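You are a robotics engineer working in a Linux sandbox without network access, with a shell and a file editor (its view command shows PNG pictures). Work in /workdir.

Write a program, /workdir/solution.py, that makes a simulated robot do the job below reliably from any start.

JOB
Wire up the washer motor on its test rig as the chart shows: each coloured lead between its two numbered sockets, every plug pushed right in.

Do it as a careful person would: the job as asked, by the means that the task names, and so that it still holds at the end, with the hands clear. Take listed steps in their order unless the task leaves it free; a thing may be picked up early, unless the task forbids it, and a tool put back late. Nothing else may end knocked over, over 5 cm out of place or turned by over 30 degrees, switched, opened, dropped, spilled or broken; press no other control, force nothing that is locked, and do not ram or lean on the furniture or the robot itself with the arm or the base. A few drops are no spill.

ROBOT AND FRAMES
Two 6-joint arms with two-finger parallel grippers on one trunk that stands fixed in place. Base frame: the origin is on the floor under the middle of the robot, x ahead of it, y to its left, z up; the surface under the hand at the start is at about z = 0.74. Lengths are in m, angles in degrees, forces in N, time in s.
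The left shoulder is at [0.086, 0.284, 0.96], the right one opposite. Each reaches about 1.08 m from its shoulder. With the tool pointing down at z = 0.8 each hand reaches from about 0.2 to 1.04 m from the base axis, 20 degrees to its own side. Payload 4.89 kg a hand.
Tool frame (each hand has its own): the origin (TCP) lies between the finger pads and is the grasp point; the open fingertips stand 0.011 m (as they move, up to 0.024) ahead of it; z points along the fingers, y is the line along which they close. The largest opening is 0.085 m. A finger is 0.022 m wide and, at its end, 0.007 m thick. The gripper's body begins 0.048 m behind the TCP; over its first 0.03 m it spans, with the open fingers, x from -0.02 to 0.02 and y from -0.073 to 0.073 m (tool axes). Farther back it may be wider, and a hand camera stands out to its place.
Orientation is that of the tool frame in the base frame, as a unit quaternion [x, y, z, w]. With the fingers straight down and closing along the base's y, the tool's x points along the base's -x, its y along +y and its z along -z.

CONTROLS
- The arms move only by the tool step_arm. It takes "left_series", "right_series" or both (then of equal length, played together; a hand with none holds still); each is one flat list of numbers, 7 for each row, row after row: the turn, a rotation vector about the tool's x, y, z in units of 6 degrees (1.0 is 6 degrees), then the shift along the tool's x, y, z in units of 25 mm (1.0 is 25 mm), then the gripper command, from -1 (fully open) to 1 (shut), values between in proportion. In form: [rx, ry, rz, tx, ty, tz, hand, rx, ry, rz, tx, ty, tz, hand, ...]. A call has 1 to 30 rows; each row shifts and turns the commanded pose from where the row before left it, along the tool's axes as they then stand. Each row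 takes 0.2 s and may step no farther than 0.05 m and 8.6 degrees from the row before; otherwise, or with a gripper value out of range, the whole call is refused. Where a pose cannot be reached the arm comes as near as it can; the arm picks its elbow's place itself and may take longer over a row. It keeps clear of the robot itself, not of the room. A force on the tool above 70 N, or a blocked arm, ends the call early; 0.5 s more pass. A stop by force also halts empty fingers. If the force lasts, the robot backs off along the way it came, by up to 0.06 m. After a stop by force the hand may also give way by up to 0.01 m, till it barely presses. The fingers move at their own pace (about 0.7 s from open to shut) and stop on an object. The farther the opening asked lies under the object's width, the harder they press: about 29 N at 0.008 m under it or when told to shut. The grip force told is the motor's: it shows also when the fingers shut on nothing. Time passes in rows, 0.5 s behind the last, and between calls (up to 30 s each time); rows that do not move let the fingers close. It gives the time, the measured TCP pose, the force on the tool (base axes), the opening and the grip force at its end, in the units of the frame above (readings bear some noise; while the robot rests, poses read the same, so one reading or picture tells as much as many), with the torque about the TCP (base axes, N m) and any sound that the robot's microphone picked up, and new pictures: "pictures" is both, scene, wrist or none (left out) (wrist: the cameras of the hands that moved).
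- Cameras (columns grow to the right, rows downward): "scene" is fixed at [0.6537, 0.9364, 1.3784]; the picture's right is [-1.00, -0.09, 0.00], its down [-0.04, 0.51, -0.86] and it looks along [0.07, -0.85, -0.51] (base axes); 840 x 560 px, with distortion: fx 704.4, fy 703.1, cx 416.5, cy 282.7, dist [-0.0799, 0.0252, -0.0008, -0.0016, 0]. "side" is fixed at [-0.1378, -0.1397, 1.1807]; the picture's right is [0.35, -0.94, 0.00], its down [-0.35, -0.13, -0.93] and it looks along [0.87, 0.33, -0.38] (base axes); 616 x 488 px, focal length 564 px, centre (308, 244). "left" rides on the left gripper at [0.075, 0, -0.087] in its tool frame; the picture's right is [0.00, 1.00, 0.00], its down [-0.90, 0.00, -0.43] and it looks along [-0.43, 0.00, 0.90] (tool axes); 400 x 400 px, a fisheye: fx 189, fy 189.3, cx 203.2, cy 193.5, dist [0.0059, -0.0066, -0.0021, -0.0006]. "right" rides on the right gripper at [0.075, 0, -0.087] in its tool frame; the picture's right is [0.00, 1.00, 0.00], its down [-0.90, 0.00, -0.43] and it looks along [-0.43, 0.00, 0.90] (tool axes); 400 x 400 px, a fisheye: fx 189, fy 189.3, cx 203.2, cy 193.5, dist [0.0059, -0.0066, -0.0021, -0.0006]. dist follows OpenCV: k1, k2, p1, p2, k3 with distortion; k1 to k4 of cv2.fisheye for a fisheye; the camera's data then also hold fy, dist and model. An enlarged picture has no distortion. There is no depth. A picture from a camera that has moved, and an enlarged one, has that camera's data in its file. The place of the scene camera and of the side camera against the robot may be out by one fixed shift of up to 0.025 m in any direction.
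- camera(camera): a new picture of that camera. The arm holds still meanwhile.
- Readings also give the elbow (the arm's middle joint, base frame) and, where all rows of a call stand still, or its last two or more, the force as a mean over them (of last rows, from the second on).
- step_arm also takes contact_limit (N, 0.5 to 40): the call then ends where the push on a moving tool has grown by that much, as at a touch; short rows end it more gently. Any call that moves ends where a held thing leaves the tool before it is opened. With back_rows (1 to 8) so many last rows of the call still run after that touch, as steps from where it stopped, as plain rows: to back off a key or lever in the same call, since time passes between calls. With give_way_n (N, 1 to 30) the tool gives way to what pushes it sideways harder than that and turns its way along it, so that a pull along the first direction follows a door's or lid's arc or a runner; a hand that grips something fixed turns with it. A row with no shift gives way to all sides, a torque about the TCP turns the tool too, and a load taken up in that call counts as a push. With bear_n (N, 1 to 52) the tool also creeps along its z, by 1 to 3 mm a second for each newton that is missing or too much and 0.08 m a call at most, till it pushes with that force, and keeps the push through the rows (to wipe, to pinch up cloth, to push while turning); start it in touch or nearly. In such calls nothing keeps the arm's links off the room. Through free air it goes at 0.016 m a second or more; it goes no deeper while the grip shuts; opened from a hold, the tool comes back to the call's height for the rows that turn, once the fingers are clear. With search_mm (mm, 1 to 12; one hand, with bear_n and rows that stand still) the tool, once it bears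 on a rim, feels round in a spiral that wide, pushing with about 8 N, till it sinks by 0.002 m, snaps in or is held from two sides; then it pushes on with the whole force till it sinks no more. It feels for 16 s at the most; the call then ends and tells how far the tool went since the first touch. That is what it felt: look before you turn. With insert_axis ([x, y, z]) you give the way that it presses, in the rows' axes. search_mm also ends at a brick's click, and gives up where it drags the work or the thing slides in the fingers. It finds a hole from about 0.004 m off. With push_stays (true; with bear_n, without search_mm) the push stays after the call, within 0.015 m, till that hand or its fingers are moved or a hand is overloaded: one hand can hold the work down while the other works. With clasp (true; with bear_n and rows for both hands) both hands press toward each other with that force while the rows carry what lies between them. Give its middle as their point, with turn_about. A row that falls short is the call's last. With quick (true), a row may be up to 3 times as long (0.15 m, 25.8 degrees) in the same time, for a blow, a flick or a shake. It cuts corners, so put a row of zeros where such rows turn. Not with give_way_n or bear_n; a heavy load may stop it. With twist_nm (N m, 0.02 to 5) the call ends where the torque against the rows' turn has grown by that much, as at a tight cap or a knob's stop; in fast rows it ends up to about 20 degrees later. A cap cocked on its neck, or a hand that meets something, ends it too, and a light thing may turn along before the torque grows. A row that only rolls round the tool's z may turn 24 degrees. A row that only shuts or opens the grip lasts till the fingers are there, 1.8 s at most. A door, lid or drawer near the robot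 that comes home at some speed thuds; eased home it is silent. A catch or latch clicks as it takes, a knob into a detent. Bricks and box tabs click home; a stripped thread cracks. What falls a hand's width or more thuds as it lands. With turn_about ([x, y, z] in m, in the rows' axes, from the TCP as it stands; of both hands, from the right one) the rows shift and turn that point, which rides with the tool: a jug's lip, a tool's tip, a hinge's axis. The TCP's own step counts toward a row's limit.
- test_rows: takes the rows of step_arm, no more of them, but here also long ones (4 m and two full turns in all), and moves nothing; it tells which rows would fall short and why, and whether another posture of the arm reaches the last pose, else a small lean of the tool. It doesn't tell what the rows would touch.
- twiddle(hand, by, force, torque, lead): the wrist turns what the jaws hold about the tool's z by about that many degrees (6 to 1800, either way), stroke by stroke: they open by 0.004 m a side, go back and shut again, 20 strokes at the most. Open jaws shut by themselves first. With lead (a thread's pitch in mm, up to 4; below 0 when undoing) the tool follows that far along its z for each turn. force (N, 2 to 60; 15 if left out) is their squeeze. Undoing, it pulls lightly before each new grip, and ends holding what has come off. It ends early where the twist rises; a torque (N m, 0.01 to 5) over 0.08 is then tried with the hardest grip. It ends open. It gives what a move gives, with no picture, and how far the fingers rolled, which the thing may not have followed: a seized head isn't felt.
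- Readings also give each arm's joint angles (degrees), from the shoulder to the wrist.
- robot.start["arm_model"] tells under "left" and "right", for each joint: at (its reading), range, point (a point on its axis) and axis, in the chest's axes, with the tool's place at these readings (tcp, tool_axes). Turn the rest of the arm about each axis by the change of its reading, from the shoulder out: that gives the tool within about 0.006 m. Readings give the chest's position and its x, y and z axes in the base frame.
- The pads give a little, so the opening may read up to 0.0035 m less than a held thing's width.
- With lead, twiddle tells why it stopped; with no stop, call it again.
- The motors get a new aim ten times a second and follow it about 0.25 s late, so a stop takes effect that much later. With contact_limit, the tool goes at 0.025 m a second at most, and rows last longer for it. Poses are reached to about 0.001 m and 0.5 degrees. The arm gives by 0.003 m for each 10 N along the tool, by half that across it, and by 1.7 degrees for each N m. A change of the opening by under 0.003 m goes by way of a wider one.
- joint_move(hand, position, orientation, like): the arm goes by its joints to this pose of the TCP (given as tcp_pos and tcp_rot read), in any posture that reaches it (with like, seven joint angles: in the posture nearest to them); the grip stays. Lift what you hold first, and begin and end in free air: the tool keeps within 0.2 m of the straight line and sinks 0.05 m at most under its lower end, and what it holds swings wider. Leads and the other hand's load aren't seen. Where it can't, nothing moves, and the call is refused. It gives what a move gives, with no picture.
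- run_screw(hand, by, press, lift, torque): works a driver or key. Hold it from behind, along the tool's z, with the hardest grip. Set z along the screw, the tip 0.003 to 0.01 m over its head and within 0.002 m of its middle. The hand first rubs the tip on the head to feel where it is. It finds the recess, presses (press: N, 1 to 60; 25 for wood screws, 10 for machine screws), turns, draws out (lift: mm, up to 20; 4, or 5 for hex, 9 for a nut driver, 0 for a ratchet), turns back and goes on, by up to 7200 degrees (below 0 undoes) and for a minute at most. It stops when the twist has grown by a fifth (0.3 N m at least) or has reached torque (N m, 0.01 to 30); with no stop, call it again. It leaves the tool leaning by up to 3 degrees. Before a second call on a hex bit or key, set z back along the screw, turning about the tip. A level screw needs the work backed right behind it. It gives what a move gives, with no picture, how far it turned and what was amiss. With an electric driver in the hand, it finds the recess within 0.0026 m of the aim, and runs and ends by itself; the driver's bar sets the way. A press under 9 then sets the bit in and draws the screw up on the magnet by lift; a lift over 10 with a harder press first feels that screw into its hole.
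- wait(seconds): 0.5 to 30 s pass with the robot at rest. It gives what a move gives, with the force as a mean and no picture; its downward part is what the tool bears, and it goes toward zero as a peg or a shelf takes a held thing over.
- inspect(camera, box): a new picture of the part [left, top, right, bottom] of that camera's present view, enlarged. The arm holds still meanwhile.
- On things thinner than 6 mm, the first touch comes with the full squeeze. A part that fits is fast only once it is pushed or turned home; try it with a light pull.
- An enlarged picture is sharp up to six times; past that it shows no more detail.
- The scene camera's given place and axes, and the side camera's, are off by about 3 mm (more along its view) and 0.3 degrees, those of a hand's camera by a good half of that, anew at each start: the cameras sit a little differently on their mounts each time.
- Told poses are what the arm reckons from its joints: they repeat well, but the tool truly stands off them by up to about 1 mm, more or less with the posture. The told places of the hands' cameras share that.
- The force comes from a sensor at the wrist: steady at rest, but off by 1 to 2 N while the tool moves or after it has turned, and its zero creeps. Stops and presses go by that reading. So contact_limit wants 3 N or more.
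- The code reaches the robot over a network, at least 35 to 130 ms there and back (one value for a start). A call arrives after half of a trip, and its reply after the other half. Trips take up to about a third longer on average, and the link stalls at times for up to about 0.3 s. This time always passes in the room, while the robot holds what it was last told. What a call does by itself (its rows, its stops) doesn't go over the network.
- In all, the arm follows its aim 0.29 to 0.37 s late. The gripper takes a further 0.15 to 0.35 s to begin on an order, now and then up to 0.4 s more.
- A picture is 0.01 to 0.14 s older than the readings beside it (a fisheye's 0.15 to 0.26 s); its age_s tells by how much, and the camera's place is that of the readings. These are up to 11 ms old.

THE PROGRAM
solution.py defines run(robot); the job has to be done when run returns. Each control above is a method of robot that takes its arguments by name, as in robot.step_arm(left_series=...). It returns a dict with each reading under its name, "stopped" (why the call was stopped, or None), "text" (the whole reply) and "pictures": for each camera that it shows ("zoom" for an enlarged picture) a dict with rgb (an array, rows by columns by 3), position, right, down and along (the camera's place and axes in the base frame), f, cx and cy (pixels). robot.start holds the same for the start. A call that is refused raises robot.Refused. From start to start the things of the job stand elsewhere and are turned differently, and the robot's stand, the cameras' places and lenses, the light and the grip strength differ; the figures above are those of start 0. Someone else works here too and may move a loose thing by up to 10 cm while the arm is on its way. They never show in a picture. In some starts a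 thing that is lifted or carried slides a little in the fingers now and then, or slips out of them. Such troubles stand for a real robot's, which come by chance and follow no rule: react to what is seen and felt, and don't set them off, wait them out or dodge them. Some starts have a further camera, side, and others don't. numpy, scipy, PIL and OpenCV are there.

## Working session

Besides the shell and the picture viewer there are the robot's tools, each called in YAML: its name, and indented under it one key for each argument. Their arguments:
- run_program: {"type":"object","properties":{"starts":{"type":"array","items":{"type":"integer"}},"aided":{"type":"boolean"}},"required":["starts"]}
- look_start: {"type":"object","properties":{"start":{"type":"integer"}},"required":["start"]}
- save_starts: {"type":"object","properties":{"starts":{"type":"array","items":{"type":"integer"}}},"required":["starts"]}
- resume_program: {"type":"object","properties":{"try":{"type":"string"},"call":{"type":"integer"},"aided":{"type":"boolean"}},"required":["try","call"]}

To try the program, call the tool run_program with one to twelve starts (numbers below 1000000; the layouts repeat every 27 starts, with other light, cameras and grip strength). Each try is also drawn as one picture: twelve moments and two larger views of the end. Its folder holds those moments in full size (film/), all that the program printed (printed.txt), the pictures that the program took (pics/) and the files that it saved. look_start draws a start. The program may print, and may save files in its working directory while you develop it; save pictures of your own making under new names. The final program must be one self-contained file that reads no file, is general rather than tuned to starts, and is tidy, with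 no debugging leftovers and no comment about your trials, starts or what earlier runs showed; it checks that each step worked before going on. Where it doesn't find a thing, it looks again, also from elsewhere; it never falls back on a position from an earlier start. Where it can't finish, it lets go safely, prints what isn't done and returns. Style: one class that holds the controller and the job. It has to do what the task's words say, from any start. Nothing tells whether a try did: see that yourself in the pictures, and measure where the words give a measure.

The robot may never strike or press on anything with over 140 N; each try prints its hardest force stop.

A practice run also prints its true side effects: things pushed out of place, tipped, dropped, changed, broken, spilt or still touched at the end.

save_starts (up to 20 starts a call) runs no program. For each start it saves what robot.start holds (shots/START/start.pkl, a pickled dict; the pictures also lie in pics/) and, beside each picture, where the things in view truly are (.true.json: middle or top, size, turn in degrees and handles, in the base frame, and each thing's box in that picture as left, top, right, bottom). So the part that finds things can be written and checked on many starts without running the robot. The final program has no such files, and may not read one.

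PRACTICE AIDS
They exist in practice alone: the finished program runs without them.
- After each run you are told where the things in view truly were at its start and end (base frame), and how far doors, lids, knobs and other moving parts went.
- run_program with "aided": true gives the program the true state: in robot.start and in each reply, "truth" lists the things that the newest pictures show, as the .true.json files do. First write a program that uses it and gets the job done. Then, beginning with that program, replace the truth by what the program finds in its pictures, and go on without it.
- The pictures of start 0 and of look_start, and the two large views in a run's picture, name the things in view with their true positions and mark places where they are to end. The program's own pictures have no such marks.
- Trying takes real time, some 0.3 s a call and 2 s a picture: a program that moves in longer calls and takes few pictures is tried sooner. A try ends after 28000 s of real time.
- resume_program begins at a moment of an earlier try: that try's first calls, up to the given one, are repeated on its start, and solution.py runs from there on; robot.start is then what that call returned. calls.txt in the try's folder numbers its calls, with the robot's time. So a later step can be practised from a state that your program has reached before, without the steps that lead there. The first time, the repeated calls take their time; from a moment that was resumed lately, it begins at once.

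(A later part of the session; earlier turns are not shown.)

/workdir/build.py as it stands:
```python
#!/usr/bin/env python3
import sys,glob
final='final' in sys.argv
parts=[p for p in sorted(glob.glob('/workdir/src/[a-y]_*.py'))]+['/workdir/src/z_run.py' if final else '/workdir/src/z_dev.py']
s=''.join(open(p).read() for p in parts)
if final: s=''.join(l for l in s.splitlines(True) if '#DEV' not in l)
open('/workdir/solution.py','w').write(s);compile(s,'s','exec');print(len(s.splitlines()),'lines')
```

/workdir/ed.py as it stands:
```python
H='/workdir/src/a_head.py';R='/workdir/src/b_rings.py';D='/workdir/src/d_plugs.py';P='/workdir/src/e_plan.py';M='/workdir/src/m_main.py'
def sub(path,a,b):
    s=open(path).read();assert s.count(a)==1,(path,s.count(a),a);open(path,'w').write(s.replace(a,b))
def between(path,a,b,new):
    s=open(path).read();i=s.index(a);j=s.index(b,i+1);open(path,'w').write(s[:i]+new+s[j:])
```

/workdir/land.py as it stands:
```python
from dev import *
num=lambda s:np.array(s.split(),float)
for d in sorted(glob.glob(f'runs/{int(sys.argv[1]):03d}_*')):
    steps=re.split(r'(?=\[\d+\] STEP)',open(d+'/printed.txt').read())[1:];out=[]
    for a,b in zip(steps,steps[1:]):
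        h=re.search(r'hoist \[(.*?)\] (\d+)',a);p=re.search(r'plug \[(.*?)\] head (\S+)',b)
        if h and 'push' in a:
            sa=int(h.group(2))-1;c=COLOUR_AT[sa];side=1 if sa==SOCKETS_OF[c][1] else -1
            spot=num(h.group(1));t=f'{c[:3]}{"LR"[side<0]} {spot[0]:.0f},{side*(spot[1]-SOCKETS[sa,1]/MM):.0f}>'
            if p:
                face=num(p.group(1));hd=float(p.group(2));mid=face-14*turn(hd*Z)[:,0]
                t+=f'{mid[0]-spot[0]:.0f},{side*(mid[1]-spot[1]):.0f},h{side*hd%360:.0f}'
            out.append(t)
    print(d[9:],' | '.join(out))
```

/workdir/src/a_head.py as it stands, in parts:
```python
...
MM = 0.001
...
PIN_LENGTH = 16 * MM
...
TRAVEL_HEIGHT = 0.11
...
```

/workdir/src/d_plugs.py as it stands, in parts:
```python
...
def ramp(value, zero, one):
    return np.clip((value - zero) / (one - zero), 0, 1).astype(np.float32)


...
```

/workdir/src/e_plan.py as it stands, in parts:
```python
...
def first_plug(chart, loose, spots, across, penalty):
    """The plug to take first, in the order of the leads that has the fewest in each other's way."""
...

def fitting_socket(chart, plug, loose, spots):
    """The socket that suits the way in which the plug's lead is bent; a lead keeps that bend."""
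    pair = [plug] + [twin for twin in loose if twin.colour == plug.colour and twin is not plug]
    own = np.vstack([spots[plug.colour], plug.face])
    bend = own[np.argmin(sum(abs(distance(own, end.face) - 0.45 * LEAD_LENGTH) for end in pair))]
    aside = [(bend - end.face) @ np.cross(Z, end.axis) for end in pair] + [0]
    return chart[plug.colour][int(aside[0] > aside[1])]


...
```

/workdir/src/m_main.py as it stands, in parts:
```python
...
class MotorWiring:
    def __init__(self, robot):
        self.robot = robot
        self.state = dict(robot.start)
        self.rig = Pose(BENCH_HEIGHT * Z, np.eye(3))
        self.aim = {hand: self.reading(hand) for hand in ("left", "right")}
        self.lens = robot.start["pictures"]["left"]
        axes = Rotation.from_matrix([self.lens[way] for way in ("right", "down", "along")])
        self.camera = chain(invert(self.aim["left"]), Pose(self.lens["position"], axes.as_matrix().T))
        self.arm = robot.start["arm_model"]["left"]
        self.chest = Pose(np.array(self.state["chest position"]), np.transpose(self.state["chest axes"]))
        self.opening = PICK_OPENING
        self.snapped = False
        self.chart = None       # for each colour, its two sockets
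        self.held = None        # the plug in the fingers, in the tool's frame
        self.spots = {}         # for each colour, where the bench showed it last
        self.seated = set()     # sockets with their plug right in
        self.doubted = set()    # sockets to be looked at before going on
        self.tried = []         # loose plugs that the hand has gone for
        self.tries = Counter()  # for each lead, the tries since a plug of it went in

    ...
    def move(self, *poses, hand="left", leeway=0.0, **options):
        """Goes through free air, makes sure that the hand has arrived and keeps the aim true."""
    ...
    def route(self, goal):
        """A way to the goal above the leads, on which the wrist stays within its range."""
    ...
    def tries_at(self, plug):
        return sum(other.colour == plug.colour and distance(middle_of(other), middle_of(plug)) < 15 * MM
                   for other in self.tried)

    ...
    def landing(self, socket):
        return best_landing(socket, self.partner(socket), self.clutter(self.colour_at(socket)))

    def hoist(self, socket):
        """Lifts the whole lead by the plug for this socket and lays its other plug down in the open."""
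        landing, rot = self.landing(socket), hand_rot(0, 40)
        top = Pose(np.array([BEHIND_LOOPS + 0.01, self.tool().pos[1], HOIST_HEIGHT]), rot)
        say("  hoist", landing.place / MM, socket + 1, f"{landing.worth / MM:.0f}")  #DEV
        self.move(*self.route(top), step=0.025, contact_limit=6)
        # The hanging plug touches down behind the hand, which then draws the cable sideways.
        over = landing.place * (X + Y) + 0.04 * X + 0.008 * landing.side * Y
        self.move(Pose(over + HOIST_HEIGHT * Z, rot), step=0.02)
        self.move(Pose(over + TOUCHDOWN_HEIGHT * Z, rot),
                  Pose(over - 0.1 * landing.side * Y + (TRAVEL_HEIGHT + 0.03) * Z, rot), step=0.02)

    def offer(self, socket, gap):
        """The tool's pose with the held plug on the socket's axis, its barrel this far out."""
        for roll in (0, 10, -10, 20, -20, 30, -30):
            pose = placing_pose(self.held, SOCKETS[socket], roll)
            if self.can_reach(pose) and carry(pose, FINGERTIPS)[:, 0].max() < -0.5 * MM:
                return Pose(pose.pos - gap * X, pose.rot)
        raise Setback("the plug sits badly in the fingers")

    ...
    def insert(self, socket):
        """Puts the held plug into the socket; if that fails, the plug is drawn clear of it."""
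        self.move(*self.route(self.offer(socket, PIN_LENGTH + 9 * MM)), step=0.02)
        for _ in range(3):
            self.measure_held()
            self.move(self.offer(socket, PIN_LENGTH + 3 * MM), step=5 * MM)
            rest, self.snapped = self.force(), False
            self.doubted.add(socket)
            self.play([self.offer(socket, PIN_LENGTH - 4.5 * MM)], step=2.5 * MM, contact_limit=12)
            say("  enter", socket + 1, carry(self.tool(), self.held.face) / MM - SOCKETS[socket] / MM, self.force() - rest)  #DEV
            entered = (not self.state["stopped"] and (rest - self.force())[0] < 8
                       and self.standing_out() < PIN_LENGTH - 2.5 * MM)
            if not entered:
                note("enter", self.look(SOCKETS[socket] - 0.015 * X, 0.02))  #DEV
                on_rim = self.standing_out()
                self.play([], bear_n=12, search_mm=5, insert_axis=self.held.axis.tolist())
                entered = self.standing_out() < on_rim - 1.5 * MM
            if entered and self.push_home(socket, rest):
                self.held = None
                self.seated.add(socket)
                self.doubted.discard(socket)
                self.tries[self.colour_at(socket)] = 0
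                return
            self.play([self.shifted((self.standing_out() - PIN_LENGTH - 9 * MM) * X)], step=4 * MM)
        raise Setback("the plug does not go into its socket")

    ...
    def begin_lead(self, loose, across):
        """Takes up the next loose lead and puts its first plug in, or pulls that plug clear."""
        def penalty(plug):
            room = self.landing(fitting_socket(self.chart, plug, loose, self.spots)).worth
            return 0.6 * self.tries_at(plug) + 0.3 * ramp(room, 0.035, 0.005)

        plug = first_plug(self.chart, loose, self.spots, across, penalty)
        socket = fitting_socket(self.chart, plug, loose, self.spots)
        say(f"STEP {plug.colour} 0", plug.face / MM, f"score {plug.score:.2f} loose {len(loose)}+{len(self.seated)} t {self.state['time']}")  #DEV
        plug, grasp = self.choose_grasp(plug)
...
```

View /workdir/v/s.png

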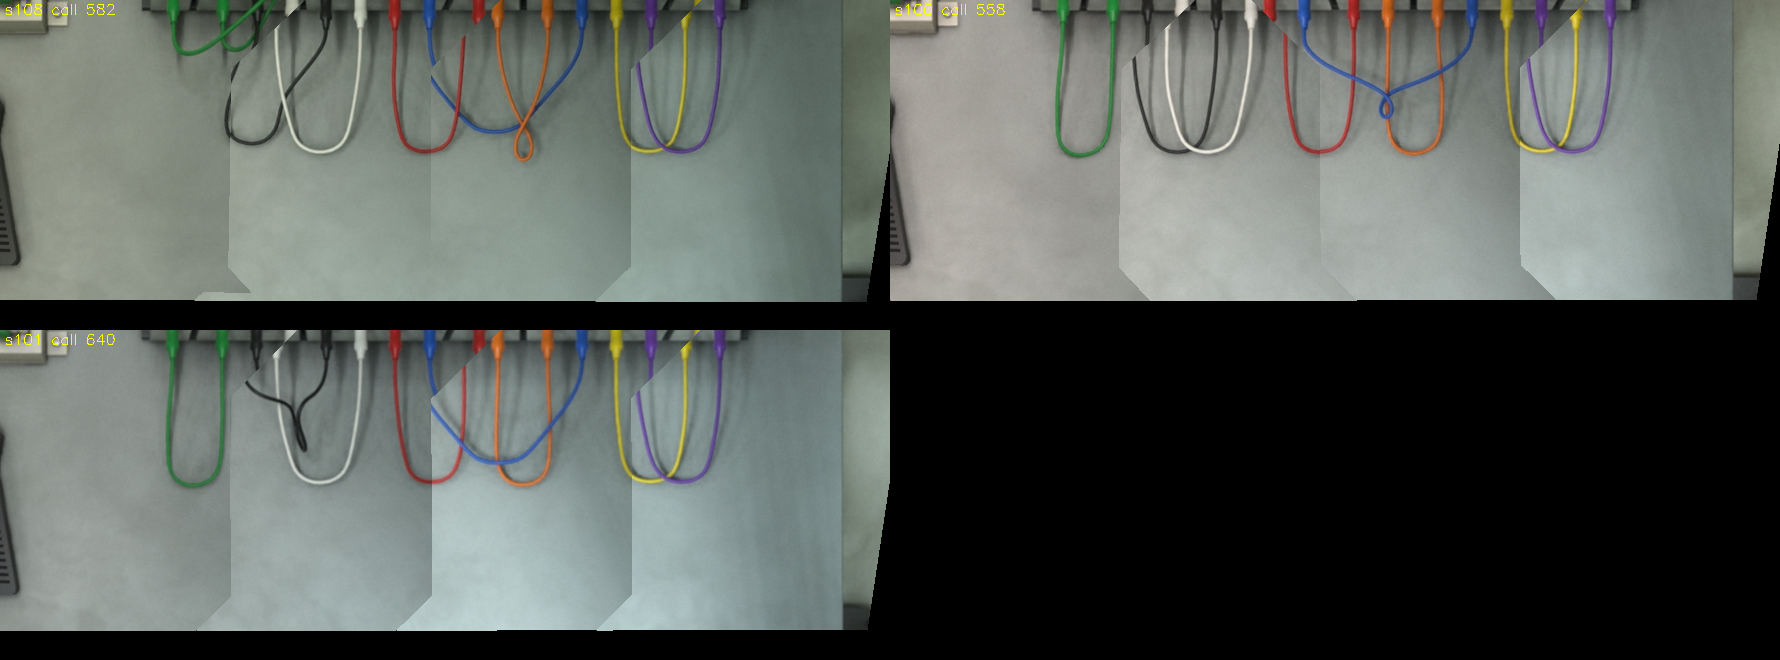

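```bash
cd /workdir && grep -E "down|push" runs/018_start109/printed.txt | sed -E 's/ +/ /g' | head -70; sed -n 262,274p runs/018_start109/calls.txt | cut -c1-250; python3 - <<'E'
import glob,re,numpy as np
for d in sorted(glob.glob('runs/01[2378]_*')):
    F=[np.array(re.findall(r'\[([^]]*)\]',l)[-1].split(),float) for l in open(d+'/printed.txt') if re.search(r'\]\s+(enter|down) ',l)]
    F=np.array(F);print(d[5:],np.round(F.std(0),1),np.round(abs(F).max(0),1),end=' | ' )
E
```

```text
[47] down [-0.1 0.3 -0.1] [-1.1 0.1 -0.3]
[56] push [ 1.6 -0. -0.4] [-11.1 1.1 0.6] True
[57] push [ 1.6 -0.1 -0.4] [-16.1 0.5 0.4] True
[79] down [-0.3 0.3 0.5] [-4.5 4.5 -1.9]
[85] push [ 0.9 0.1 -0.1] [-4.7 -6.4 0.8] True
[86] push [ 0.8 0.1 -0.2] [-9.8 -5.6 1.7] True
[87] push [ 1. 0.2 -0.2] [-16.7 -8.2 1.9] True
[109] down [-0.6 -0.3 -0. ] [-0.4 0.9 -0.9]
[118] push [ 1.2 0.1 -0.3] [-5.7 -2. 1. ] True
[119] push [ 1.2 0.2 -0.3] [-11.3 -2.7 1.5] True
[120] push [ 1.2 0.2 -0.3] [-16. -3.7 2. ] True
[142] down [-0.3 0.5 -0.2] [-3.6 4.3 0.4]
[148] push [ 1.4 -0.1 -0.3] [-6.4 -4. 1.6] True
[149] push [ 1.3 -0.1 -0.3] [-11.7 -4.4 2.3] True
[150] push [ 1.4 -0.1 -0.3] [-14.2 -5.7 3.1] True
[172] down [-0.3 0.5 0.6] [-0. -2.3 -0.5]
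[181] push [ 1.2 0.2 -0.5] [-12.3 0.6 1.9] True
[182] push [ 1.2 0.2 -0.4] [-19.2 0.1 4.2] True
[204] down [ 0.1 0.2 -0.2] [-3.9 4.7 -0.3]
[210] push [ 0.8 -0.1 -0.3] [-7.1 -6. 2.2] True
[211] push [ 0.9 -0. -0.3] [-12.9 -5.4 3. ] True
[212] push [ 0.9 -0.1 -0.3] [-18. -5.2 3.5] True
[234] down [0.6 0.6 0. ] [-2.3 2.9 -0.4]
[243] push [-0.5 0.3 0.8] [-16.4 -5.5 4.7] True
[265] down [-0.1 0.3 0.2] [ 5.2 -7.6 0.3]
[273] push [0.1 0.4 0.3] [-20.5 6.9 1.8] True
[294] down [-0.2 0.4 0.6] [ 0.7 -0.7 0.4]
[318] down [-0.2 0.4 0.3] [ 0.1 0.2 -0.2]
[327] push [0.3 0.1 0.3] [-14.6 2.8 1.1] True
[349] down [0.1 0.3 0.2] [ 6.2 -6.7 1.5]
[355] push [0.5 0.5 0.2] [-17.2 6.2 0.8] True
[377] down [-0.3 -0.2 -0.3] [ 0.2 -0.5 1.1]
[386] push [0.5 0. 0.1] [-13.6 -0.6 2.2] True
[387] push [0.6 0. 0.1] [-17.7 -1.1 3. ] True
[409] down [-0.1 0.9 0.8] [-4.9 6.4 -0.2]
[415] push [ 0.9 -0.1 0.1] [-4.7 -6.7 1.6] True
[416] push [ 0.9 -0. 0. ] [-8.6 -7.6 1.6] True
[417] push [ 1. -0. 0.1] [-12.8 -7.6 2.8] True
[418] push [ 1.1 0. -0.2] [-16.8 -7.6 2. ] True
[440] down [ 0. -0.5 0.2] [-0.1 0.3 0.7]
[449] push [ 1.5 0.1 -1.1] [-7.4 2.3 -2.5] True
[450] push [ 1.4 0.1 -1. ] [-13.9 1.6 -0.1] True
[451] push [ 1.5 0.2 -1. ] [-17.8 2.1 0.8] True
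[473] down [-0. -0.6 -0.1] [-4.5 5.4 -0.6]
[479] push [ 1.2 -0. -1. ] [-6.6 -6.9 0.1] True
[480] push [ 1.3 -0. -1. ] [-12.7 -6.4 2. ] True
[481] push [ 1.2 0. -1.1] [-15.6 -7.1 2.1] True
[503] down [ 0.8 -0.2 -0.5] [0.1 1. 0.7]
[512] push [ 0.5 0. -0.2] [-14.6 0.3 4. ] True
[534] down [-0.2 -0.4 0.3] [ 7.8 -7.6 0.5]
[542] push [ 1.1 0.2 -0.8] [-18. 7.8 1.8] True
262 527.2 s inspect
263 531.1 s step_arm
264 531.2 s inspect
265 534.7 s step_arm
266 536.4 s step_arm
267 541.8 s step_arm
268 541.9 s inspect
269 543.9 s step_arm
270 545.9 s step_arm
271 546.0 s inspect
272 551.4 s step_arm
273 553.2 s step_arm
274 554.7 s step_arm
012_start1 [0.8 1.9 0.9] [2.5 3.8 2.3] | 012_start11 [1.3 1.2 1.1] [3.2 3.2 3.6] | 012_start12 [0.8 2.5 3. ] [2.2 4.8 6.9] | 012_start14 [1.  1.3 1.1] [2.6 3.5 3.3] | 012_start15 [1.5 0.9 0.9] [3.5 1.8 2.5] | 012_start16 [1.6 2.2 1.3] [5.3 4.4 3. ] | 012_start2 [1.  1.4 1.4] [2.3 3.6 3.3] | 012_start6 [1.6 1.7 1.7] [4.1 3.4 3.4] | 012_start9 [1.1 1.2 1.3] [2.6 3.6 3.8] | 013_start18 [1.9 1.2 3.5] [3.5 3.3 6.8] | 013_start19 [0.7 1.  1.2] [2.4 2.8 3.6] | 013_start20 [2.5 5.2 1.4] [6.4 8.8 3. ] | 013_start21 [1.2 1.3 1.4] [3.4 3.7 3. ] | 013_start22 [0.8 2.  1.5] [2.6 4.7 3.9] | 013_start23 [1.1 1.2 1.3] [3.  3.1 2.9] | 013_start24 [1.2 3.5 1.7] [3.  8.1 4.5] | 013_start26 [1.8 3.8 1. ] [3.8 8.6 2.2] | 013_start27 [1.8 1.1 1.5] [3.8 3.4 4.1] | 013_start30 [0.7 1.1 1.1] [2.5 3.  2.2] | 013_start31 [0.9 2.7 4.5] [ 2.6  7.1 10.6] | 013_start52 [0.9 1.5 1. ] [2.3 3.5 2.4] | 017_start54 [1.2 0.9 1. ] [2.6 1.8 2.7] | 017_start55 [1.8 2.3 1.9] [4.2 4.1 3.8] | 017_start57 [1.2 1.2 1.5] [2.7 2.8 2.8] | 017_start58 [1.5 0.7 3.4] [4.2 1.8 6.3] | 017_start61 [1. 2. 1.] [3.4 4.  2.7] | 017_start67 [2.1 0.8 6. ] [ 4.3  1.8 10.4] | 017_start69 [1.1 3.2 1. ] [2.5 6.2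 2.8] | 017_start74 [1.9 1.9 1.2] [3.7 4.6 3. ] | 017_start77 [1.6 2.7 1.9] [4.  5.7 4.6] | 017_start78 [2.2 2.2 3.2] [5.6 4.5 6.2] | 017_start80 [0.8 1.9 2.2] [2.2 3.9 5. ] | 017_start81 [1.6 1.1 1. ] [4.  2.8 2.2] | 018_start100 [1.2 1.4 2. ] [4.3 5.  4.8] | 018_start101 [0.8 1.7 5.5] [ 2.8  3.6 10. ] | 018_start102 [0.7 2.3 1.4] [2.1 4.8 2.9] | 018_start103 [1.3 0.9 1.7] [3.5 2.1 3.2] | 018_start104 [1.  1.  1.2] [2.5 3.  3.2] | 018_start105 [2.1 1.8 1.1] [5.7 3.5 3.7] | 018_start106 [1.8 0.7 1.4] [4.3 1.5 4.3] | 018_start107 [2.2 0.8 1.1] [5.4 1.9 2.5] | 018_start108 [1.1 4.5 0.8] [2.8 8.6 1.6] | 018_start109 [3.9 4.5 0.9] [8.3 8.6 2.4] | 018_start110 [0.9 1.  2.8] [2.4 2.  6.1] | 018_start111 [0.7 0.8 1.6] [2.3 1.8 3.4] | 
```

```bash
cd /workdir && for a in "018_start100 blue" "018_start108 orange" "017_start81 orange" "017_start54 orange" "017_start54 blue"; do set -- $a; echo "== $a"; awk -v c=$2 '/STEP/{on=($3==c)} on&&/STEP|hoist|set down|SETBACK|held/' runs/$1/printed.txt | sed -E 's/ +/ /g'; done; grep -E "STEP .* 0 " runs/018_start108/printed.txt; python3 land.py 18 | tail -5
```

```text
== 018_start100 blue
[337] STEP blue 0 [ -63.1 -484.6 5.5] score 0.87 loose 6+10 t 689.0
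[349] hoist [-195. -372. 5.5] 8 48
[352] SETBACK the plug sits badly in the fingers
[352] set down [-180. -289.9 5.5]
[363] STEP blue 0 [-179.6 -289.6 5.5] score 0.94 loose 6+10 t 754.5
[375] hoist [-175. -308. 5.5] 12 44
[380] held [ 0.2 0.3 -0.2] [-0. -0. 2.6] 0.95 w 0.0115
[394] STEP blue 1 [-172.4 -306.6 5.5] score 0.87 loose 5+11 t 822.8
[408] held [-0.1 0.4 0.3] [-0. 0.4 1.9] 0.98 w 0.0115
== 018_start108 orange
[283] STEP orange 0 [ -83.8 -234. 5.5] score 0.79 loose 8+8 t 559.4
[291] SETBACK the plug lies too close to other leads
[423] STEP orange 0 [ -65.4 -213.2 5.5] score 0.84 loose 4+12 t 833.5
[435] hoist [-195. -276. 5.5] 11 50
[438] SETBACK the plug sits badly in the fingers
[438] set down [-190. -368. 5.5]
[509] STEP orange 0 [-209.2 -303. 5.5] score 0.95 loose 2+14 t 1018.2
[521] hoist [-195. -430. 5.5] 10 50
[526] held [-0.2 -0.3 0.6] [-0. 0.2 0.3] 0.96 w 0.0115
[541] STEP orange 1 [-194.5 -445.1 5.5] score 0.93 loose 1+15 t 1088.1
[555] held [-0.7 -0.4 0.7] [-0. -0.1 0.6] 0.96 w 0.0115
== 017_start81 orange
[278] STEP orange 0 [ -82.3 -236. 5.5] score 0.79 loose 8+8 t 577.7
[286] SETBACK the plug lies too close to other leads
[416] STEP orange 0 [ -65. -217.8 5.5] score 0.84 loose 4+12 t 858.4
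[428] hoist [-195. -276. 5.5] 11 50
[431] SETBACK the plug sits badly in the fingers
[431] set down [-190. -367.6 5.5]
[527] STEP orange 0 [-207.3 -305.6 5.5] score 0.91 loose 2+14 t 1106.6
[539] hoist [-195. -430. 5.5] 10 50
[544] held [-0.3 0.1 0.8] [-0.1 -0.1 2.8] 0.95 w 0.0116
[558] STEP orange 1 [-192.5 -446.9 5.5] score 0.95 loose 1+15 t 1177.2
[572] held [-0.2 0. 0.2] [-0. -0.1 1.1] 0.95 w 0.0116
== 017_start54 orange
[357] STEP orange 0 [ -84.4 -238.1 5.5] score 0.94 loose 8+8 t 711.3
[369] hoist [-125. -470. 5.5] 10 42
[372] SETBACK the plug sits badly in the fingers
[372] set down [-190. -367.6 5.5]
[591] STEP orange 0 [-172.5 -382. 5.5] score 0.89 loose 2+14 t 1193.6
[603] hoist [-195. -276. 5.5] 11 50
[608] held [0.1 0.2 0.5] [-0. 0.4 0.2] 0.97 w 0.0115
[623] STEP orange 1 [-192.6 -266.1 5.5] score 0.92 loose 1+15 t 1262.9
[637] held [0.1 0.2 0.9] [-0. 0.3 1.6] 0.91 w 0.0115
== 017_start54 blue
[269] STEP blue 0 [ -30.2 -573.6 5.5] score 0.97 loose 10+6 t 515.7
[281] hoist [-195. -308. 5.5] 12 50
[286] held [0.1 0.2 1.6] [-0.5 0.3 7.5] 0.93 w 0.0115
[286] SETBACK the plug sits badly in the fingers
[286] set down [-190. -368. 5.5]
[297] STEP blue 0 [-184.7 -295.6 5.5] score 0.93 loose 10+6 t 589.8
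[309] hoist [-195. -352. 5.5] 8 50
[314] held [ 0.5 0.2 -0. ] [-0. 0.2 1.4] 0.97 w 0.0115
[329] STEP blue 1 [-206. -348.9 5.5] score 0.91 loose 9+7 t 659.6
[343] held [ 0.1 -0.2 -0.4] [-0. -0.7 1.3] 0.96 w 0.0115
[36] STEP green 0 [ -94.1 -127.2    5.5] score 0.90 loose 16+0 t 58.1
[97] STEP black 0 [-27.5  47.2   5.5] score 0.98 loose 14+2 t 182.7
[160] STEP white 0 [ -50.9 -327.4    5.5] score 1.02 loose 12+4 t 311.2
[221] STEP blue 0 [ -34.7 -531.4    5.5] score 0.98 loose 10+6 t 434.9
[283] STEP orange 0 [ -83.8 -234.     5.5] score 0.79 loose 8+8 t 559.4
[299] STEP yellow 0 [-154.8 -619.2    5.5] score 0.87 loose 8+8 t 582.5
[361] STEP purple 0 [-174.4 -463.5    5.5] score 0.98 loose 6+10 t 710.0
[423] STEP orange 0 [ -65.4 -213.2    5.5] score 0.84 loose 4+12 t 833.5
[449] STEP red 0 [-122.1   23.9    5.5] score 0.90 loose 4+12 t 895.8
[509] STEP orange 0 [-209.2 -303.     5.5] score 0.95 loose 2+14 t 1018.2Traceback (most recent call last):
  File "/workdir/land.py", line 8, in <module>
    sa=int(h.group(2))-1;c=COLOUR_AT[sa];side=1 if sa==SOCKETS_OF[c][1] else -1
                           ^^^^^^^^^
NameError: name 'COLOUR_AT' is not defined. Did you mean: 'COLOURS'?
```

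```bash
cd /workdir && cp -r src old/src_run018 && python3 - <<'E'
from ed import *
sub(P,'''def fitting_socket(chart, plug, loose, spots):
    """The socket that suits the way in which the plug's lead is bent; a lead keeps that bend."""
    pair = [plug] + [twin for twin in loose if twin.colour == plug.colour and twin is not plug]
''','''def fitting_socket(chart, plug, loose, spots, laid_out):
    """The socket that suits the way in which the plug's lead is bent; a lead keeps that bend.

    A lead that the hand has laid out has each plug on the side of its socket already.
    """
    pair = [plug] + [twin for twin in loose if twin.colour == plug.colour and twin is not plug]
    if plug.colour in laid_out and len(pair) == 2:
        return chart[plug.colour][int(plug.face[1] < pair[1].face[1])]
''')
sub(M,'''        def penalty(plug):
            room = self.landing(fitting_socket(self.chart, plug, loose, self.spots)).worth
            return 0.6 * self.tries_at(plug) + 0.3 * ramp(room, 0.035, 0.005)

        plug = first_plug(self.chart, loose, self.spots, across, penalty)
        socket = fitting_socket(self.chart, plug, loose, self.spots)
''','''        def socket_for(plug):
            return fitting_socket(self.chart, plug, loose, self.spots, self.laid_out)

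        def penalty(plug):
            return 0.6 * self.tries_at(plug) + 0.3 * ramp(self.landing(socket_for(plug)).worth, 0.035, 0.005)

        plug = first_plug(self.chart, loose, self.spots, across, penalty)
        socket = socket_for(plug)
''')
sub(M,'''        self.seated = set()     # sockets''','''        self.laid_out = set()   # leads that the hand has lifted and laid down again
        self.seated = set()     # sockets''')
sub(M,'''        self.move(*self.route(top), step=0.025, contact_limit=6)
''','''        self.laid_out.discard(self.held.colour)
        self.move(*self.route(top), step=0.025, contact_limit=6)
''')
sub(M,'''(TRAVEL_HEIGHT + 0.03) * Z, rot), step=0.02)
''','''(TRAVEL_HEIGHT + 0.03) * Z, rot), step=0.02)
        self.laid_out.add(self.held.colour)
''')
sub(M,"self.move(self.offer(socket, PIN_LENGTH + 3 * MM), step=5 * MM)","self.move(self.offer(socket, PIN_LENGTH + 3 * MM), step=5 * MM, contact_limit=12)")
E
./build.py
```

```text
1266 lines
```

run_program:
  starts: [109,112,113,114,115,116,117,118,119,120,121,122]

```text
start 109: the program ran to its end; ended at 1150 s after 577 calls; force stops 0; side effects: none; picture: runs/019_start109/film.png
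truly, at the start (base frame, m): green lead middle [0.717, 0.185, 0.744]; green plug middle [0.807, 0.178, 0.746], turned -108.0 degrees; green plug middle [0.794, 0.138, 0.746], turned -108.0 degrees; black lead middle [0.889, 0.332, 0.743]; black plug middle [0.971, 0.294, 0.746], turned -129.0 degrees; black plug middle [0.944, 0.261, 0.746], turned -129.0 degrees; white lead middle [0.713, 0.08, 0.744]; white plug middle [0.783, 0.027, 0.746], turned -136.0 degrees; white plug middle [0.753, -0.002, 0.746], turned -136.0 degrees; red lead middle [0.803, 0.225, 0.743]; red plug middle [0.893, 0.218, 0.746], turned -108.0 degrees; red plug middle [0.88, 0.178, 0.746], turned -108.0 degrees; blue lead middle [0.436, -0.058, 0.743]; blue plug middle [0.525, -0.076, 0.746], turned -115.0 degrees; blue plug middle [0.507, -0.114, 0.746], turned -115.0 degrees; orange lead middle [0.676, 0.146, 0.743]
truly, at the end (base frame, m): green lead middle [0.899, 0.212, 0.763]; green plug middle [0.976, 0.169, 0.78], turned -135.0 degrees; green plug middle [0.944, 0.137, 0.78], turned -135.0 degrees; black lead middle [0.834, 0.146, 0.764]; black plug middle [0.921, 0.114, 0.78], turned -135.0 degrees; black plug middle [0.866, 0.059, 0.78], turned -135.0 degrees; white lead middle [0.815, 0.126, 0.762]; white plug middle [0.898, 0.092, 0.78], turned -135.0 degrees; white plug middle [0.843, 0.036, 0.78], turned -135.0 degrees; red lead middle [0.734, 0.046, 0.764]; red plug middle [0.821, 0.014, 0.78], turned -135.0 degrees; red plug middle [0.765, -0.041, 0.78], turned -135.0 degrees; blue lead middle [0.689, -0.01, 0.765]; blue plug middle [0.798, -0.009, 0.78], turned -135.0 degrees; blue plug middle [0.688, -0.119, 0.78], turned -135.0 degrees; orange lead middle [0.666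, -0.02, 0.765]

start 112: the program ran to its end; ended at 1114 s after 565 calls; force stops 0; side effects: none; picture: runs/019_start112/film.png
truly, at the start (base frame, m): green lead middle [0.795, 0.383, 0.744]; green plug middle [0.829, 0.3, 0.746], turned -167.0 degrees; green plug middle [0.788, 0.293, 0.746], turned -173.0 degrees; black lead middle [0.857, 0.504, 0.743]; black plug middle [0.943, 0.478, 0.746], turned -121.0 degrees; black plug middle [0.922, 0.442, 0.746], turned -121.0 degrees; white lead middle [0.735, 0.238, 0.743]; white plug middle [0.815, 0.195, 0.746], turned -131.0 degrees; white plug middle [0.786, 0.165, 0.746], turned -129.0 degrees; red lead middle [0.843, 0.37, 0.743]; red plug middle [0.931, 0.352, 0.746], turned -116.0 degrees; red plug middle [0.913, 0.313, 0.746], turned -115.0 degrees; blue lead middle [0.47, 0.125, 0.743]; blue plug middle [0.548, 0.08, 0.746], turned -134.0 degrees; blue plug middle [0.519, 0.05, 0.746], turned -133.0 degrees; orange lead middle [0.666, 0.224, 0.743]
truly, at the end (base frame, m): green lead middle [0.898, 0.35, 0.763]; green plug middle [0.976, 0.311, 0.78], turned -135.0 degrees; green plug middle [0.944, 0.278, 0.78], turned -135.0 degrees; black lead middle [0.834, 0.287, 0.761]; black plug middle [0.921, 0.256, 0.78], turned -135.0 degrees; black plug middle [0.866, 0.201, 0.78], turned -135.0 degrees; white lead middle [0.811, 0.265, 0.764]; white plug middle [0.898, 0.233, 0.78], turned -135.0 degrees; white plug middle [0.843, 0.178, 0.78], turned -135.0 degrees; red lead middle [0.733, 0.187, 0.763]; red plug middle [0.821, 0.155, 0.78], turned -135.0 degrees; red plug middle [0.765, 0.1, 0.78], turned -135.0 degrees; blue lead middle [0.688, 0.132, 0.768];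 blue plug middle [0.798, 0.133, 0.78], turned -135.0 degrees; blue plug middle [0.688, 0.022, 0.78], turned -135.0 degrees; orange lead middle [0.667, 0.121, 0.762]

start 113: the program ran to its end; ended at 1044 s after 534 calls; force stops 0; side effects: none; picture: runs/019_start113/film.png
truly, at the start (base frame, m): green lead middle [0.775, 0.205, 0.744]; green plug middle [0.864, 0.216, 0.746], turned -96.0 degrees; green plug middle [0.859, 0.175, 0.746], turned -96.0 degrees; black lead middle [0.71, 0.414, 0.742]; black plug middle [0.784, 0.364, 0.746], turned -138.0 degrees; black plug middle [0.753, 0.336, 0.746], turned -138.0 degrees; white lead middle [0.568, 0.18, 0.743]; white plug middle [0.658, 0.186, 0.746], turned -100.0 degrees; white plug middle [0.651, 0.145, 0.746], turned -99.0 degrees; red lead middle [0.85, 0.376, 0.743]; red plug middle [0.884, 0.293, 0.746], turned -172.0 degrees; red plug middle [0.842, 0.287, 0.746], turned -172.0 degrees; blue lead middle [0.399, 0.054, 0.743]; blue plug middle [0.45, -0.02, 0.746], turned -159.0 degrees; blue plug middle [0.411, -0.035, 0.746], turned -159.0 degrees; orange lead middle [0.731, 0.168, 0.744]
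truly, at the end (base frame, m): green lead middle [0.865, 0.248, 0.763]; green plug middle [0.941, 0.205, 0.78], turned -135.0 degrees; green plug middle [0.908, 0.172, 0.78], turned -135.0 degrees; black lead middle [0.798, 0.182, 0.765]; black plug middle [0.886, 0.15, 0.78], turned -135.0 degrees; black plug middle [0.831, 0.094, 0.78], turned -135.0 degrees; white lead middle [0.776, 0.159, 0.763]; white plug middle [0.863, 0.127, 0.78], turned -135.0 degrees; white plug middle [0.808, 0.072, 0.78], turned -135.0 degrees; red lead middle [0.698, 0.081, 0.763]; red plug middle [0.785, 0.049, 0.78], turned -135.0 degrees; red plug middle [0.73, -0.006, 0.78], turned -135.0 degrees; blue lead middle [0.654, 0.025, 0.763]; blue plug middle [0.763, 0.027, 0.78], turned -135.0 degrees; blue plug middle [0.652, -0.084, 0.78], turned -135.0 degrees; orange lead middle [0.631, 0.015, 0.763]

start 114: the program ran to its end; ended at 1068 s after 535 calls; force stops 0; side effects: none; picture: runs/019_start114/film.png
truly, at the start (base frame, m): green lead middle [0.714, 0.231, 0.743]; green plug middle [0.785, 0.176, 0.746], turned -141.0 degrees; green plug middle [0.752, 0.15, 0.746], turned -141.0 degrees; black lead middle [0.813, 0.443, 0.743]; black plug middle [0.884, 0.388, 0.746], turned -141.0 degrees; black plug middle [0.852, 0.361, 0.746], turned -141.0 degrees; white lead middle [0.616, 0.065, 0.744]; white plug middle [0.7, 0.029, 0.746], turned -126.0 degrees; white plug middle [0.674, -0.001, 0.746], turned -124.0 degrees; red lead middle [0.818, 0.284, 0.743]; red plug middle [0.89, 0.23, 0.746], turned -140.0 degrees; red plug middle [0.858, 0.203, 0.746], turned -140.0 degrees; blue lead middle [0.378, 0.0, 0.743]; blue plug middle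 [0.461, -0.034, 0.746], turned -126.0 degrees; blue plug middle [0.436, -0.068, 0.746], turned -126.0 degrees; orange lead middle [0.581, 0.03, 0.744]
truly, at the end (base frame, m): green lead middle [0.865, 0.248, 0.761]; green plug middle [0.941, 0.205, 0.78], turned -135.0 degrees; green plug middle [0.908, 0.172, 0.78], turned -135.0 degrees; black lead middle [0.799, 0.181, 0.762]; black plug middle [0.886, 0.15, 0.78], turned -135.0 degrees; black plug middle [0.831, 0.094, 0.78], turned -135.0 degrees; white lead middle [0.776, 0.159, 0.763]; white plug middle [0.863, 0.127, 0.78], turned -135.0 degrees; white plug middle [0.808, 0.072, 0.78], turned -135.0 degrees; red lead middle [0.699, 0.081, 0.763]; red plug middle [0.785, 0.049, 0.78], turned -135.0 degrees; red plug middle [0.73, -0.006, 0.78], turned -135.0 degrees; blue lead middle [0.652, 0.026, 0.769]; blue plug middle [0.763, 0.027, 0.78], turned -135.0 degrees; blue plug middle [0.652, -0.084, 0.78], turned -135.0 degrees; orange lead middle [0.632, 0.015, 0.762]

start 115: the program ran to its end; ended at 1117 s after 554 calls; force stops 0; side effects: none; picture: runs/019_start115/film.png
truly, at the start (base frame, m): green lead middle [0.729, 0.345, 0.743]; green plug middle [0.789, 0.275, 0.746], turned -174.0 degrees; green plug middle [0.747, 0.271, 0.746], turned -174.0 degrees; black lead middle [0.885, 0.4, 0.743]; black plug middle [0.975, 0.392, 0.746], turned -109.0 degrees; black plug middle [0.961, 0.352, 0.746], turned -109.0 degrees; white lead middle [0.606, 0.322, 0.743]; white plug middle [0.661, 0.251, 0.746], turned -156.0 degrees; white plug middle [0.623, 0.234, 0.746], turned -156.0 degrees; red lead middle [0.677, 0.433, 0.743]; red plug middle [0.763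, 0.407, 0.746], turned -120.0 degrees; red plug middle [0.742, 0.37, 0.746], turned -120.0 degrees; blue lead middle [0.477, -0.012, 0.743]; blue plug middle [0.514, -0.094, 0.746], turned -169.0 degrees; blue plug middle [0.473, -0.102, 0.746], turned -169.0 degrees; orange lead middle [0.661, 0.189, 0.743]
truly, at the end (base frame, m): green lead middle [0.852, 0.295, 0.764]; green plug middle [0.941, 0.275, 0.78], turned -135.0 degrees; green plug middle [0.908, 0.243, 0.78], turned -135.0 degrees; black lead middle [0.799, 0.252, 0.762]; black plug middle [0.886, 0.22, 0.78], turned -135.0 degrees; black plug middle [0.83, 0.165, 0.78], turned -135.0 degrees; white lead middle [0.775, 0.23, 0.765]; white plug middle [0.863, 0.198, 0.78], turned -135.0 degrees; white plug middle [0.808, 0.142, 0.78], turned -135.0 degrees; red lead middle [0.698, 0.152, 0.764]; red plug middle [0.785, 0.12, 0.78], turned -135.0 degrees; red plug middle [0.73, 0.065, 0.78], turned -135.0 degrees; blue lead middle [0.656, 0.1, 0.77]; blue plug middle [0.763, 0.097, 0.78], turned -135.0 degrees; blue plug middle [0.652, -0.013, 0.78], turned -135.0 degrees; orange lead middle [0.62, 0.063, 0.761]

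start 116: the program ran to its end; ended at 1096 s after 537 calls; force stops 0; side effects: none; picture: runs/019_start116/film.png
truly, at the start (base frame, m): green lead middle [0.879, 0.246, 0.744]; green plug middle [0.925, 0.168, 0.746], turned -163.0 degrees; green plug middle [0.885, 0.156, 0.746], turned -164.0 degrees; black lead middle [0.886, 0.264, 0.744]; black plug middle [0.977, 0.271, 0.746], turned -98.0 degrees; black plug middle [0.969, 0.229, 0.746], turned -100.0 degrees; white lead middle [0.794, 0.173, 0.743]; white plug middle [0.83, 0.091, 0.746], turned -170.0 degrees; white plug middle [0.789, 0.084, 0.746], turned -170.0 degrees; red lead middle [0.727, 0.297, 0.743]; red plug middle [0.817, 0.292, 0.746], turned -107.0 degrees; red plug middle [0.805, 0.251, 0.746], turned -107.0 degrees; blue lead middle [0.462, -0.16, 0.743]; blue plug middle [0.552, -0.164, 0.746], turned -106.0 degrees; blue plug middle [0.541, -0.204, 0.746], turned -106.0 degrees; orange lead middle [0.697, 0.117, 0.743]
truly, at the end (base frame, m): green lead middle [0.9, 0.213, 0.763]; green plug middle [0.976, 0.169, 0.78], turned -135.0 degrees; green plug middle [0.944, 0.137, 0.78], turned -135.0 degrees; black lead middle [0.834, 0.146, 0.764]; black plug middle [0.921, 0.114, 0.78], turned -135.0 degrees; black plug middle [0.866, 0.059, 0.78], turned -135.0 degrees; white lead middle [0.812, 0.124, 0.763]; white plug middle [0.898, 0.092, 0.78], turned -135.0 degrees; white plug middle [0.843, 0.036, 0.78], turned -135.0 degrees; red lead middle [0.734, 0.045, 0.763]; red plug middle [0.821, 0.014, 0.78], turned -135.0 degrees; red plug middle [0.765, -0.041, 0.78], turned -135.0 degrees; blue lead middle [0.688, -0.009, 0.768]; blue plug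 middle [0.798, -0.009, 0.78], turned -135.0 degrees; blue plug middle [0.688, -0.119, 0.78], turned -135.0 degrees; orange lead middle [0.667, -0.021, 0.762]

start 117: the program ran to its end; ended at 1188 s after 560 calls; force stops 0; side effects: none; picture: runs/019_start117/film.png
truly, at the start (base frame, m): green lead middle [0.738, 0.22, 0.743]; green plug middle [0.805, 0.159, 0.746], turned -146.0 degrees; green plug middle [0.77, 0.135, 0.746], turned -146.0 degrees; black lead middle [0.717, 0.457, 0.742]; black plug middle [0.795, 0.411, 0.746], turned -134.0 degrees; black plug middle [0.765, 0.381, 0.746], turned -134.0 degrees; white lead middle [0.589, 0.183, 0.743]; white plug middle [0.678, 0.168, 0.746], turned -113.0 degrees; white plug middle [0.661, 0.129, 0.746], turned -113.0 degrees; red lead middle [0.777, 0.318, 0.743]; red plug middle [0.84, 0.254, 0.746], turned -149.0 degrees; red plug middle [0.804, 0.232, 0.746], turned -149.0 degrees; blue lead middle [0.466, -0.081, 0.743]; blue plug middle [0.522, -0.152, 0.746], turned -155.0 degrees; blue plug middle [0.484, -0.17, 0.746], turned -155.0 degrees; orange lead middle [0.637, 0.066, 0.743]
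truly, at the end (base frame, m): green lead middle [0.865, 0.248, 0.762]; green plug middle [0.941, 0.205, 0.78], turned -135.0 degrees; green plug middle [0.908, 0.172, 0.78], turned -135.0 degrees; black lead middle [0.798, 0.181, 0.764]; black plug middle [0.886, 0.15, 0.78], turned -135.0 degrees; black plug middle [0.83, 0.094, 0.78], turned -135.0 degrees; white lead middle [0.776, 0.159, 0.766]; white plug middle [0.863, 0.127, 0.78], turned -135.0 degrees; white plug middle [0.808, 0.072, 0.78], turned -135.0 degrees; red lead middle [0.698, 0.081, 0.762]; red plug middle [0.785, 0.049, 0.78], turned -135.0 degrees; red plug middle [0.73, -0.006, 0.78], turned -135.0 degrees; blue lead middle [0.656, 0.022, 0.779]; blue plug middle [0.763, 0.027, 0.78], turned -135.0 degrees; blue plug middle [0.652, -0.084, 0.78], turned 4.0 degrees; orange lead middle [0.631, 0.015, 0.763]

start 118: the program ran to its end; ended at 1157 s after 564 calls; force stops 0; side effects: none; picture: runs/019_start118/film.png
truly, at the start (base frame, m): green lead middle [0.726, 0.426, 0.743]; green plug middle [0.783, 0.356, 0.746], turned -154.0 degrees; green plug middle [0.745, 0.338, 0.746], turned -155.0 degrees; black lead middle [0.785, 0.509, 0.743]; black plug middle [0.875, 0.507, 0.746], turned -105.0 degrees; black plug middle [0.865, 0.466, 0.746], turned -105.0 degrees; white lead middle [0.734, 0.329, 0.743]; white plug middle [0.79, 0.258, 0.746], turned -156.0 degrees; white plug middle [0.751, 0.241, 0.746], turned -156.0 degrees; red lead middle [0.831, 0.439, 0.743]; red plug middle [0.918, 0.415, 0.746], turned -119.0 degrees; red plug middle [0.898, 0.378, 0.746], turned -119.0 degrees; blue lead middle [0.468, 0.001, 0.743]; blue plug middle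 [0.53, -0.043, 0.746], turned -117.0 degrees; blue plug middle [0.511, -0.08, 0.746], turned -117.0 degrees; orange lead middle [0.651, 0.274, 0.743]
truly, at the end (base frame, m): green lead middle [0.9, 0.355, 0.764]; green plug middle [0.976, 0.311, 0.78], turned -135.0 degrees; green plug middle [0.944, 0.278, 0.78], turned -135.0 degrees; black lead middle [0.834, 0.288, 0.765]; black plug middle [0.921, 0.256, 0.78], turned -135.0 degrees; black plug middle [0.866, 0.201, 0.78], turned -135.0 degrees; white lead middle [0.812, 0.264, 0.762]; white plug middle [0.898, 0.233, 0.78], turned -135.0 degrees; white plug middle [0.843, 0.178, 0.78], turned -135.0 degrees; red lead middle [0.733, 0.186, 0.763]; red plug middle [0.821, 0.155, 0.78], turned -135.0 degrees; red plug middle [0.765, 0.1, 0.78], turned -135.0 degrees; blue lead middle [0.698, 0.134, 0.761]; blue plug middle [0.798, 0.133, 0.78], turned -135.0 degrees; blue plug middle [0.688, 0.022, 0.78], turned -135.0 degrees; orange lead middle [0.667, 0.121, 0.764]

start 119: the program ran to its end; ended at 1073 s after 537 calls; force stops 0; side effects: none; picture: runs/019_start119/film.png
truly, at the start (base frame, m): green lead middle [0.796, 0.361, 0.743]; green plug middle [0.85, 0.288, 0.746], turned -157.0 degrees; green plug middle [0.811, 0.272, 0.746], turned -157.0 degrees; black lead middle [0.824, 0.494, 0.745]; black plug middle [0.91, 0.482, 0.746], turned -114.0 degrees; black plug middle [0.898, 0.438, 0.746], turned -116.0 degrees; white lead middle [0.676, 0.187, 0.743]; white plug middle [0.735, 0.138, 0.746], turned -123.0 degrees; white plug middle [0.712, 0.103, 0.746], turned -123.0 degrees; red lead middle [0.786, 0.477, 0.743]; red plug middle [0.835, 0.399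, 0.746], turned -157.0 degrees; red plug middle [0.794, 0.39, 0.746], turned -161.0 degrees; blue lead middle [0.483, 0.015, 0.743]; blue plug middle [0.569, -0.011, 0.746], turned -120.0 degrees; blue plug middle [0.548, -0.048, 0.746], turned -120.0 degrees; orange lead middle [0.553, 0.241, 0.743]
truly, at the end (base frame, m): green lead middle [0.901, 0.354, 0.761]; green plug middle [0.976, 0.311, 0.78], turned -135.0 degrees; green plug middle [0.944, 0.278, 0.78], turned -135.0 degrees; black lead middle [0.836, 0.288, 0.761]; black plug middle [0.921, 0.256, 0.78], turned -135.0 degrees; black plug middle [0.866, 0.201, 0.78], turned -135.0 degrees; white lead middle [0.827, 0.274, 0.763]; white plug middle [0.898, 0.233, 0.78], turned -135.0 degrees; white plug middle [0.843, 0.178, 0.78], turned -135.0 degrees; red lead middle [0.734, 0.187, 0.762]; red plug middle [0.821, 0.155, 0.78], turned -135.0 degrees; red plug middle [0.765, 0.1, 0.78], turned -135.0 degrees; blue lead middle [0.689, 0.132, 0.766]; blue plug middle [0.798, 0.133, 0.78], turned -135.0 degrees; blue plug middle [0.688, 0.022, 0.78], turned -135.0 degrees; orange lead middle [0.666, 0.122, 0.767]

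start 120: the program ran to its end; ended at 1114 s after 538 calls; force stops 0; side effects: none; picture: runs/019_start120/film.png
truly, at the start (base frame, m): green lead middle [0.672, 0.143, 0.743]; green plug middle [0.76, 0.121, 0.746], turned -117.0 degrees; green plug middle [0.74, 0.084, 0.746], turned -117.0 degrees; black lead middle [0.823, 0.302, 0.743]; black plug middle [0.904, 0.265, 0.746], turned -128.0 degrees; black plug middle [0.879, 0.232, 0.746], turned -128.0 degrees; white lead middle [0.654, 0.245, 0.743]; white plug middle [0.699, 0.167, 0.746], turned -164.0 degrees; white plug middle [0.653, 0.153, 0.746], turned -168.0 degrees; red lead middle [0.734, 0.229, 0.743]; red plug middle [0.821, 0.208, 0.746], turned -117.0 degrees; red plug middle [0.802, 0.171, 0.746], turned -117.0 degrees; blue lead middle [0.39, -0.169, 0.743]; blue plug middle [0.48, -0.172, 0.746], turned -105.0 degrees; blue plug middle [0.468, -0.212, 0.746], turned -105.0 degrees; orange lead middle [0.577, 0.011, 0.743]
truly, at the end (base frame, m): green lead middle [0.865, 0.248, 0.761]; green plug middle [0.941, 0.205, 0.78], turned -135.0 degrees; green plug middle [0.908, 0.172, 0.78], turned -135.0 degrees; black lead middle [0.799, 0.182, 0.764]; black plug middle [0.886, 0.15, 0.78], turned -135.0 degrees; black plug middle [0.83, 0.095, 0.78], turned -135.0 degrees; white lead middle [0.776, 0.159, 0.764]; white plug middle [0.863, 0.127, 0.78], turned -135.0 degrees; white plug middle [0.808, 0.072, 0.78], turned -135.0 degrees; red lead middle [0.698, 0.08, 0.762]; red plug middle [0.785, 0.049, 0.78], turned -135.0 degrees; red plug middle [0.73, -0.006, 0.78], turned -135.0 degrees; blue lead middle [0.652, 0.026, 0.768]; blue plug middle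 [0.763, 0.027, 0.78], turned -135.0 degrees; blue plug middle [0.652, -0.084, 0.78], turned -135.0 degrees; orange lead middle [0.637, 0.019, 0.761]

start 121: the program ran to its end; ended at 1201 s after 578 calls; force stops 0; side effects: none; picture: runs/019_start121/film.png
truly, at the start (base frame, m): green lead middle [0.734, 0.249, 0.743]; green plug middle [0.794, 0.183, 0.746], turned -151.0 degrees; green plug middle [0.757, 0.162, 0.746], turned -151.0 degrees; black lead middle [0.869, 0.414, 0.743]; black plug middle [0.901, 0.33, 0.746], turned -172.0 degrees; black plug middle [0.859, 0.324, 0.746], turned -173.0 degrees; white lead middle [0.721, 0.14, 0.743]; white plug middle [0.788, 0.08, 0.746], turned -145.0 degrees; white plug middle [0.754, 0.056, 0.746], turned -145.0 degrees; red lead middle [0.843, 0.335, 0.743]; red plug middle [0.89, 0.258, 0.746], turned -162.0 degrees; red plug middle [0.85, 0.245, 0.746], turned -162.0 degrees; blue lead middle [0.498, -0.123, 0.743]; blue plug middle [0.557, -0.192, 0.746], turned -153.0 degrees; blue plug middle [0.519, -0.211, 0.746], turned -153.0 degrees; orange lead middle [0.634, 0.033, 0.743]
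truly, at the end (base frame, m): green lead middle [0.9, 0.213, 0.764]; green plug middle [0.976, 0.17, 0.78], turned -135.0 degrees; green plug middle [0.944, 0.137, 0.78], turned -135.0 degrees; black lead middle [0.834, 0.146, 0.765]; black plug middle [0.921, 0.114, 0.78], turned -135.0 degrees; black plug middle [0.866, 0.059, 0.78], turned -135.0 degrees; white lead middle [0.811, 0.123, 0.764]; white plug middle [0.898, 0.092, 0.78], turned -135.0 degrees; white plug middle [0.843, 0.036, 0.78], turned -135.0 degrees; red lead middle [0.734, 0.046, 0.763]; red plug middle [0.821, 0.014, 0.78], turned -135.0 degrees; red plug middle [0.765, -0.041, 0.78], turned -135.0 degrees; blue lead middle [0.688, -0.01, 0.768]; blue plug middle [0.798, -0.009, 0.78], turned -135.0 degrees; blue plug middle [0.688, -0.119, 0.78], turned -135.0 degrees; orange lead middle [0.668, -0.02, 0.761]

start 122: the program ran to its end; ended at 1097 s after 537 calls; force stops 0; side effects: none; picture: runs/019_start122/film.png
truly, at the start (base frame, m): green lead middle [0.672, 0.355, 0.743]; green plug middle [0.739, 0.295, 0.746], turned -146.0 degrees; green plug middle [0.704, 0.271, 0.746], turned -146.0 degrees; black lead middle [0.871, 0.412, 0.743]; black plug middle [0.949, 0.367, 0.746], turned -133.0 degrees; black plug middle [0.92, 0.336, 0.746], turned -133.0 degrees; white lead middle [0.691, 0.244, 0.743]; white plug middle [0.774, 0.205, 0.746], turned -133.0 degrees; white plug middle [0.745, 0.175, 0.746], turned -133.0 degrees; red lead middle [0.715, 0.414, 0.743]; red plug middle [0.801, 0.386, 0.746], turned -121.0 degrees; red plug middle [0.779, 0.35, 0.746], turned -121.0 degrees; blue lead middle [0.48, -0.006, 0.743]; blue plug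 middle [0.543, -0.071, 0.746], turned -150.0 degrees; blue plug middle [0.506, -0.092, 0.746], turned -150.0 degrees; orange lead middle [0.599, 0.224, 0.743]
truly, at the end (base frame, m): green lead middle [0.865, 0.319, 0.764]; green plug middle [0.941, 0.276, 0.78], turned -135.0 degrees; green plug middle [0.908, 0.243, 0.78], turned -135.0 degrees; black lead middle [0.799, 0.252, 0.762]; black plug middle [0.886, 0.22, 0.78], turned -135.0 degrees; black plug middle [0.83, 0.165, 0.78], turned -135.0 degrees; white lead middle [0.772, 0.225, 0.764]; white plug middle [0.863, 0.198, 0.78], turned -135.0 degrees; white plug middle [0.808, 0.142, 0.78], turned -135.0 degrees; red lead middle [0.698, 0.152, 0.765]; red plug middle [0.785, 0.12, 0.78], turned -135.0 degrees; red plug middle [0.73, 0.065, 0.78], turned -135.0 degrees; blue lead middle [0.653, 0.096, 0.768]; blue plug middle [0.763, 0.097, 0.78], turned -135.0 degrees; blue plug middle [0.652, -0.013, 0.78], turned -135.0 degrees; orange lead middle [0.632, 0.086, 0.762]
```

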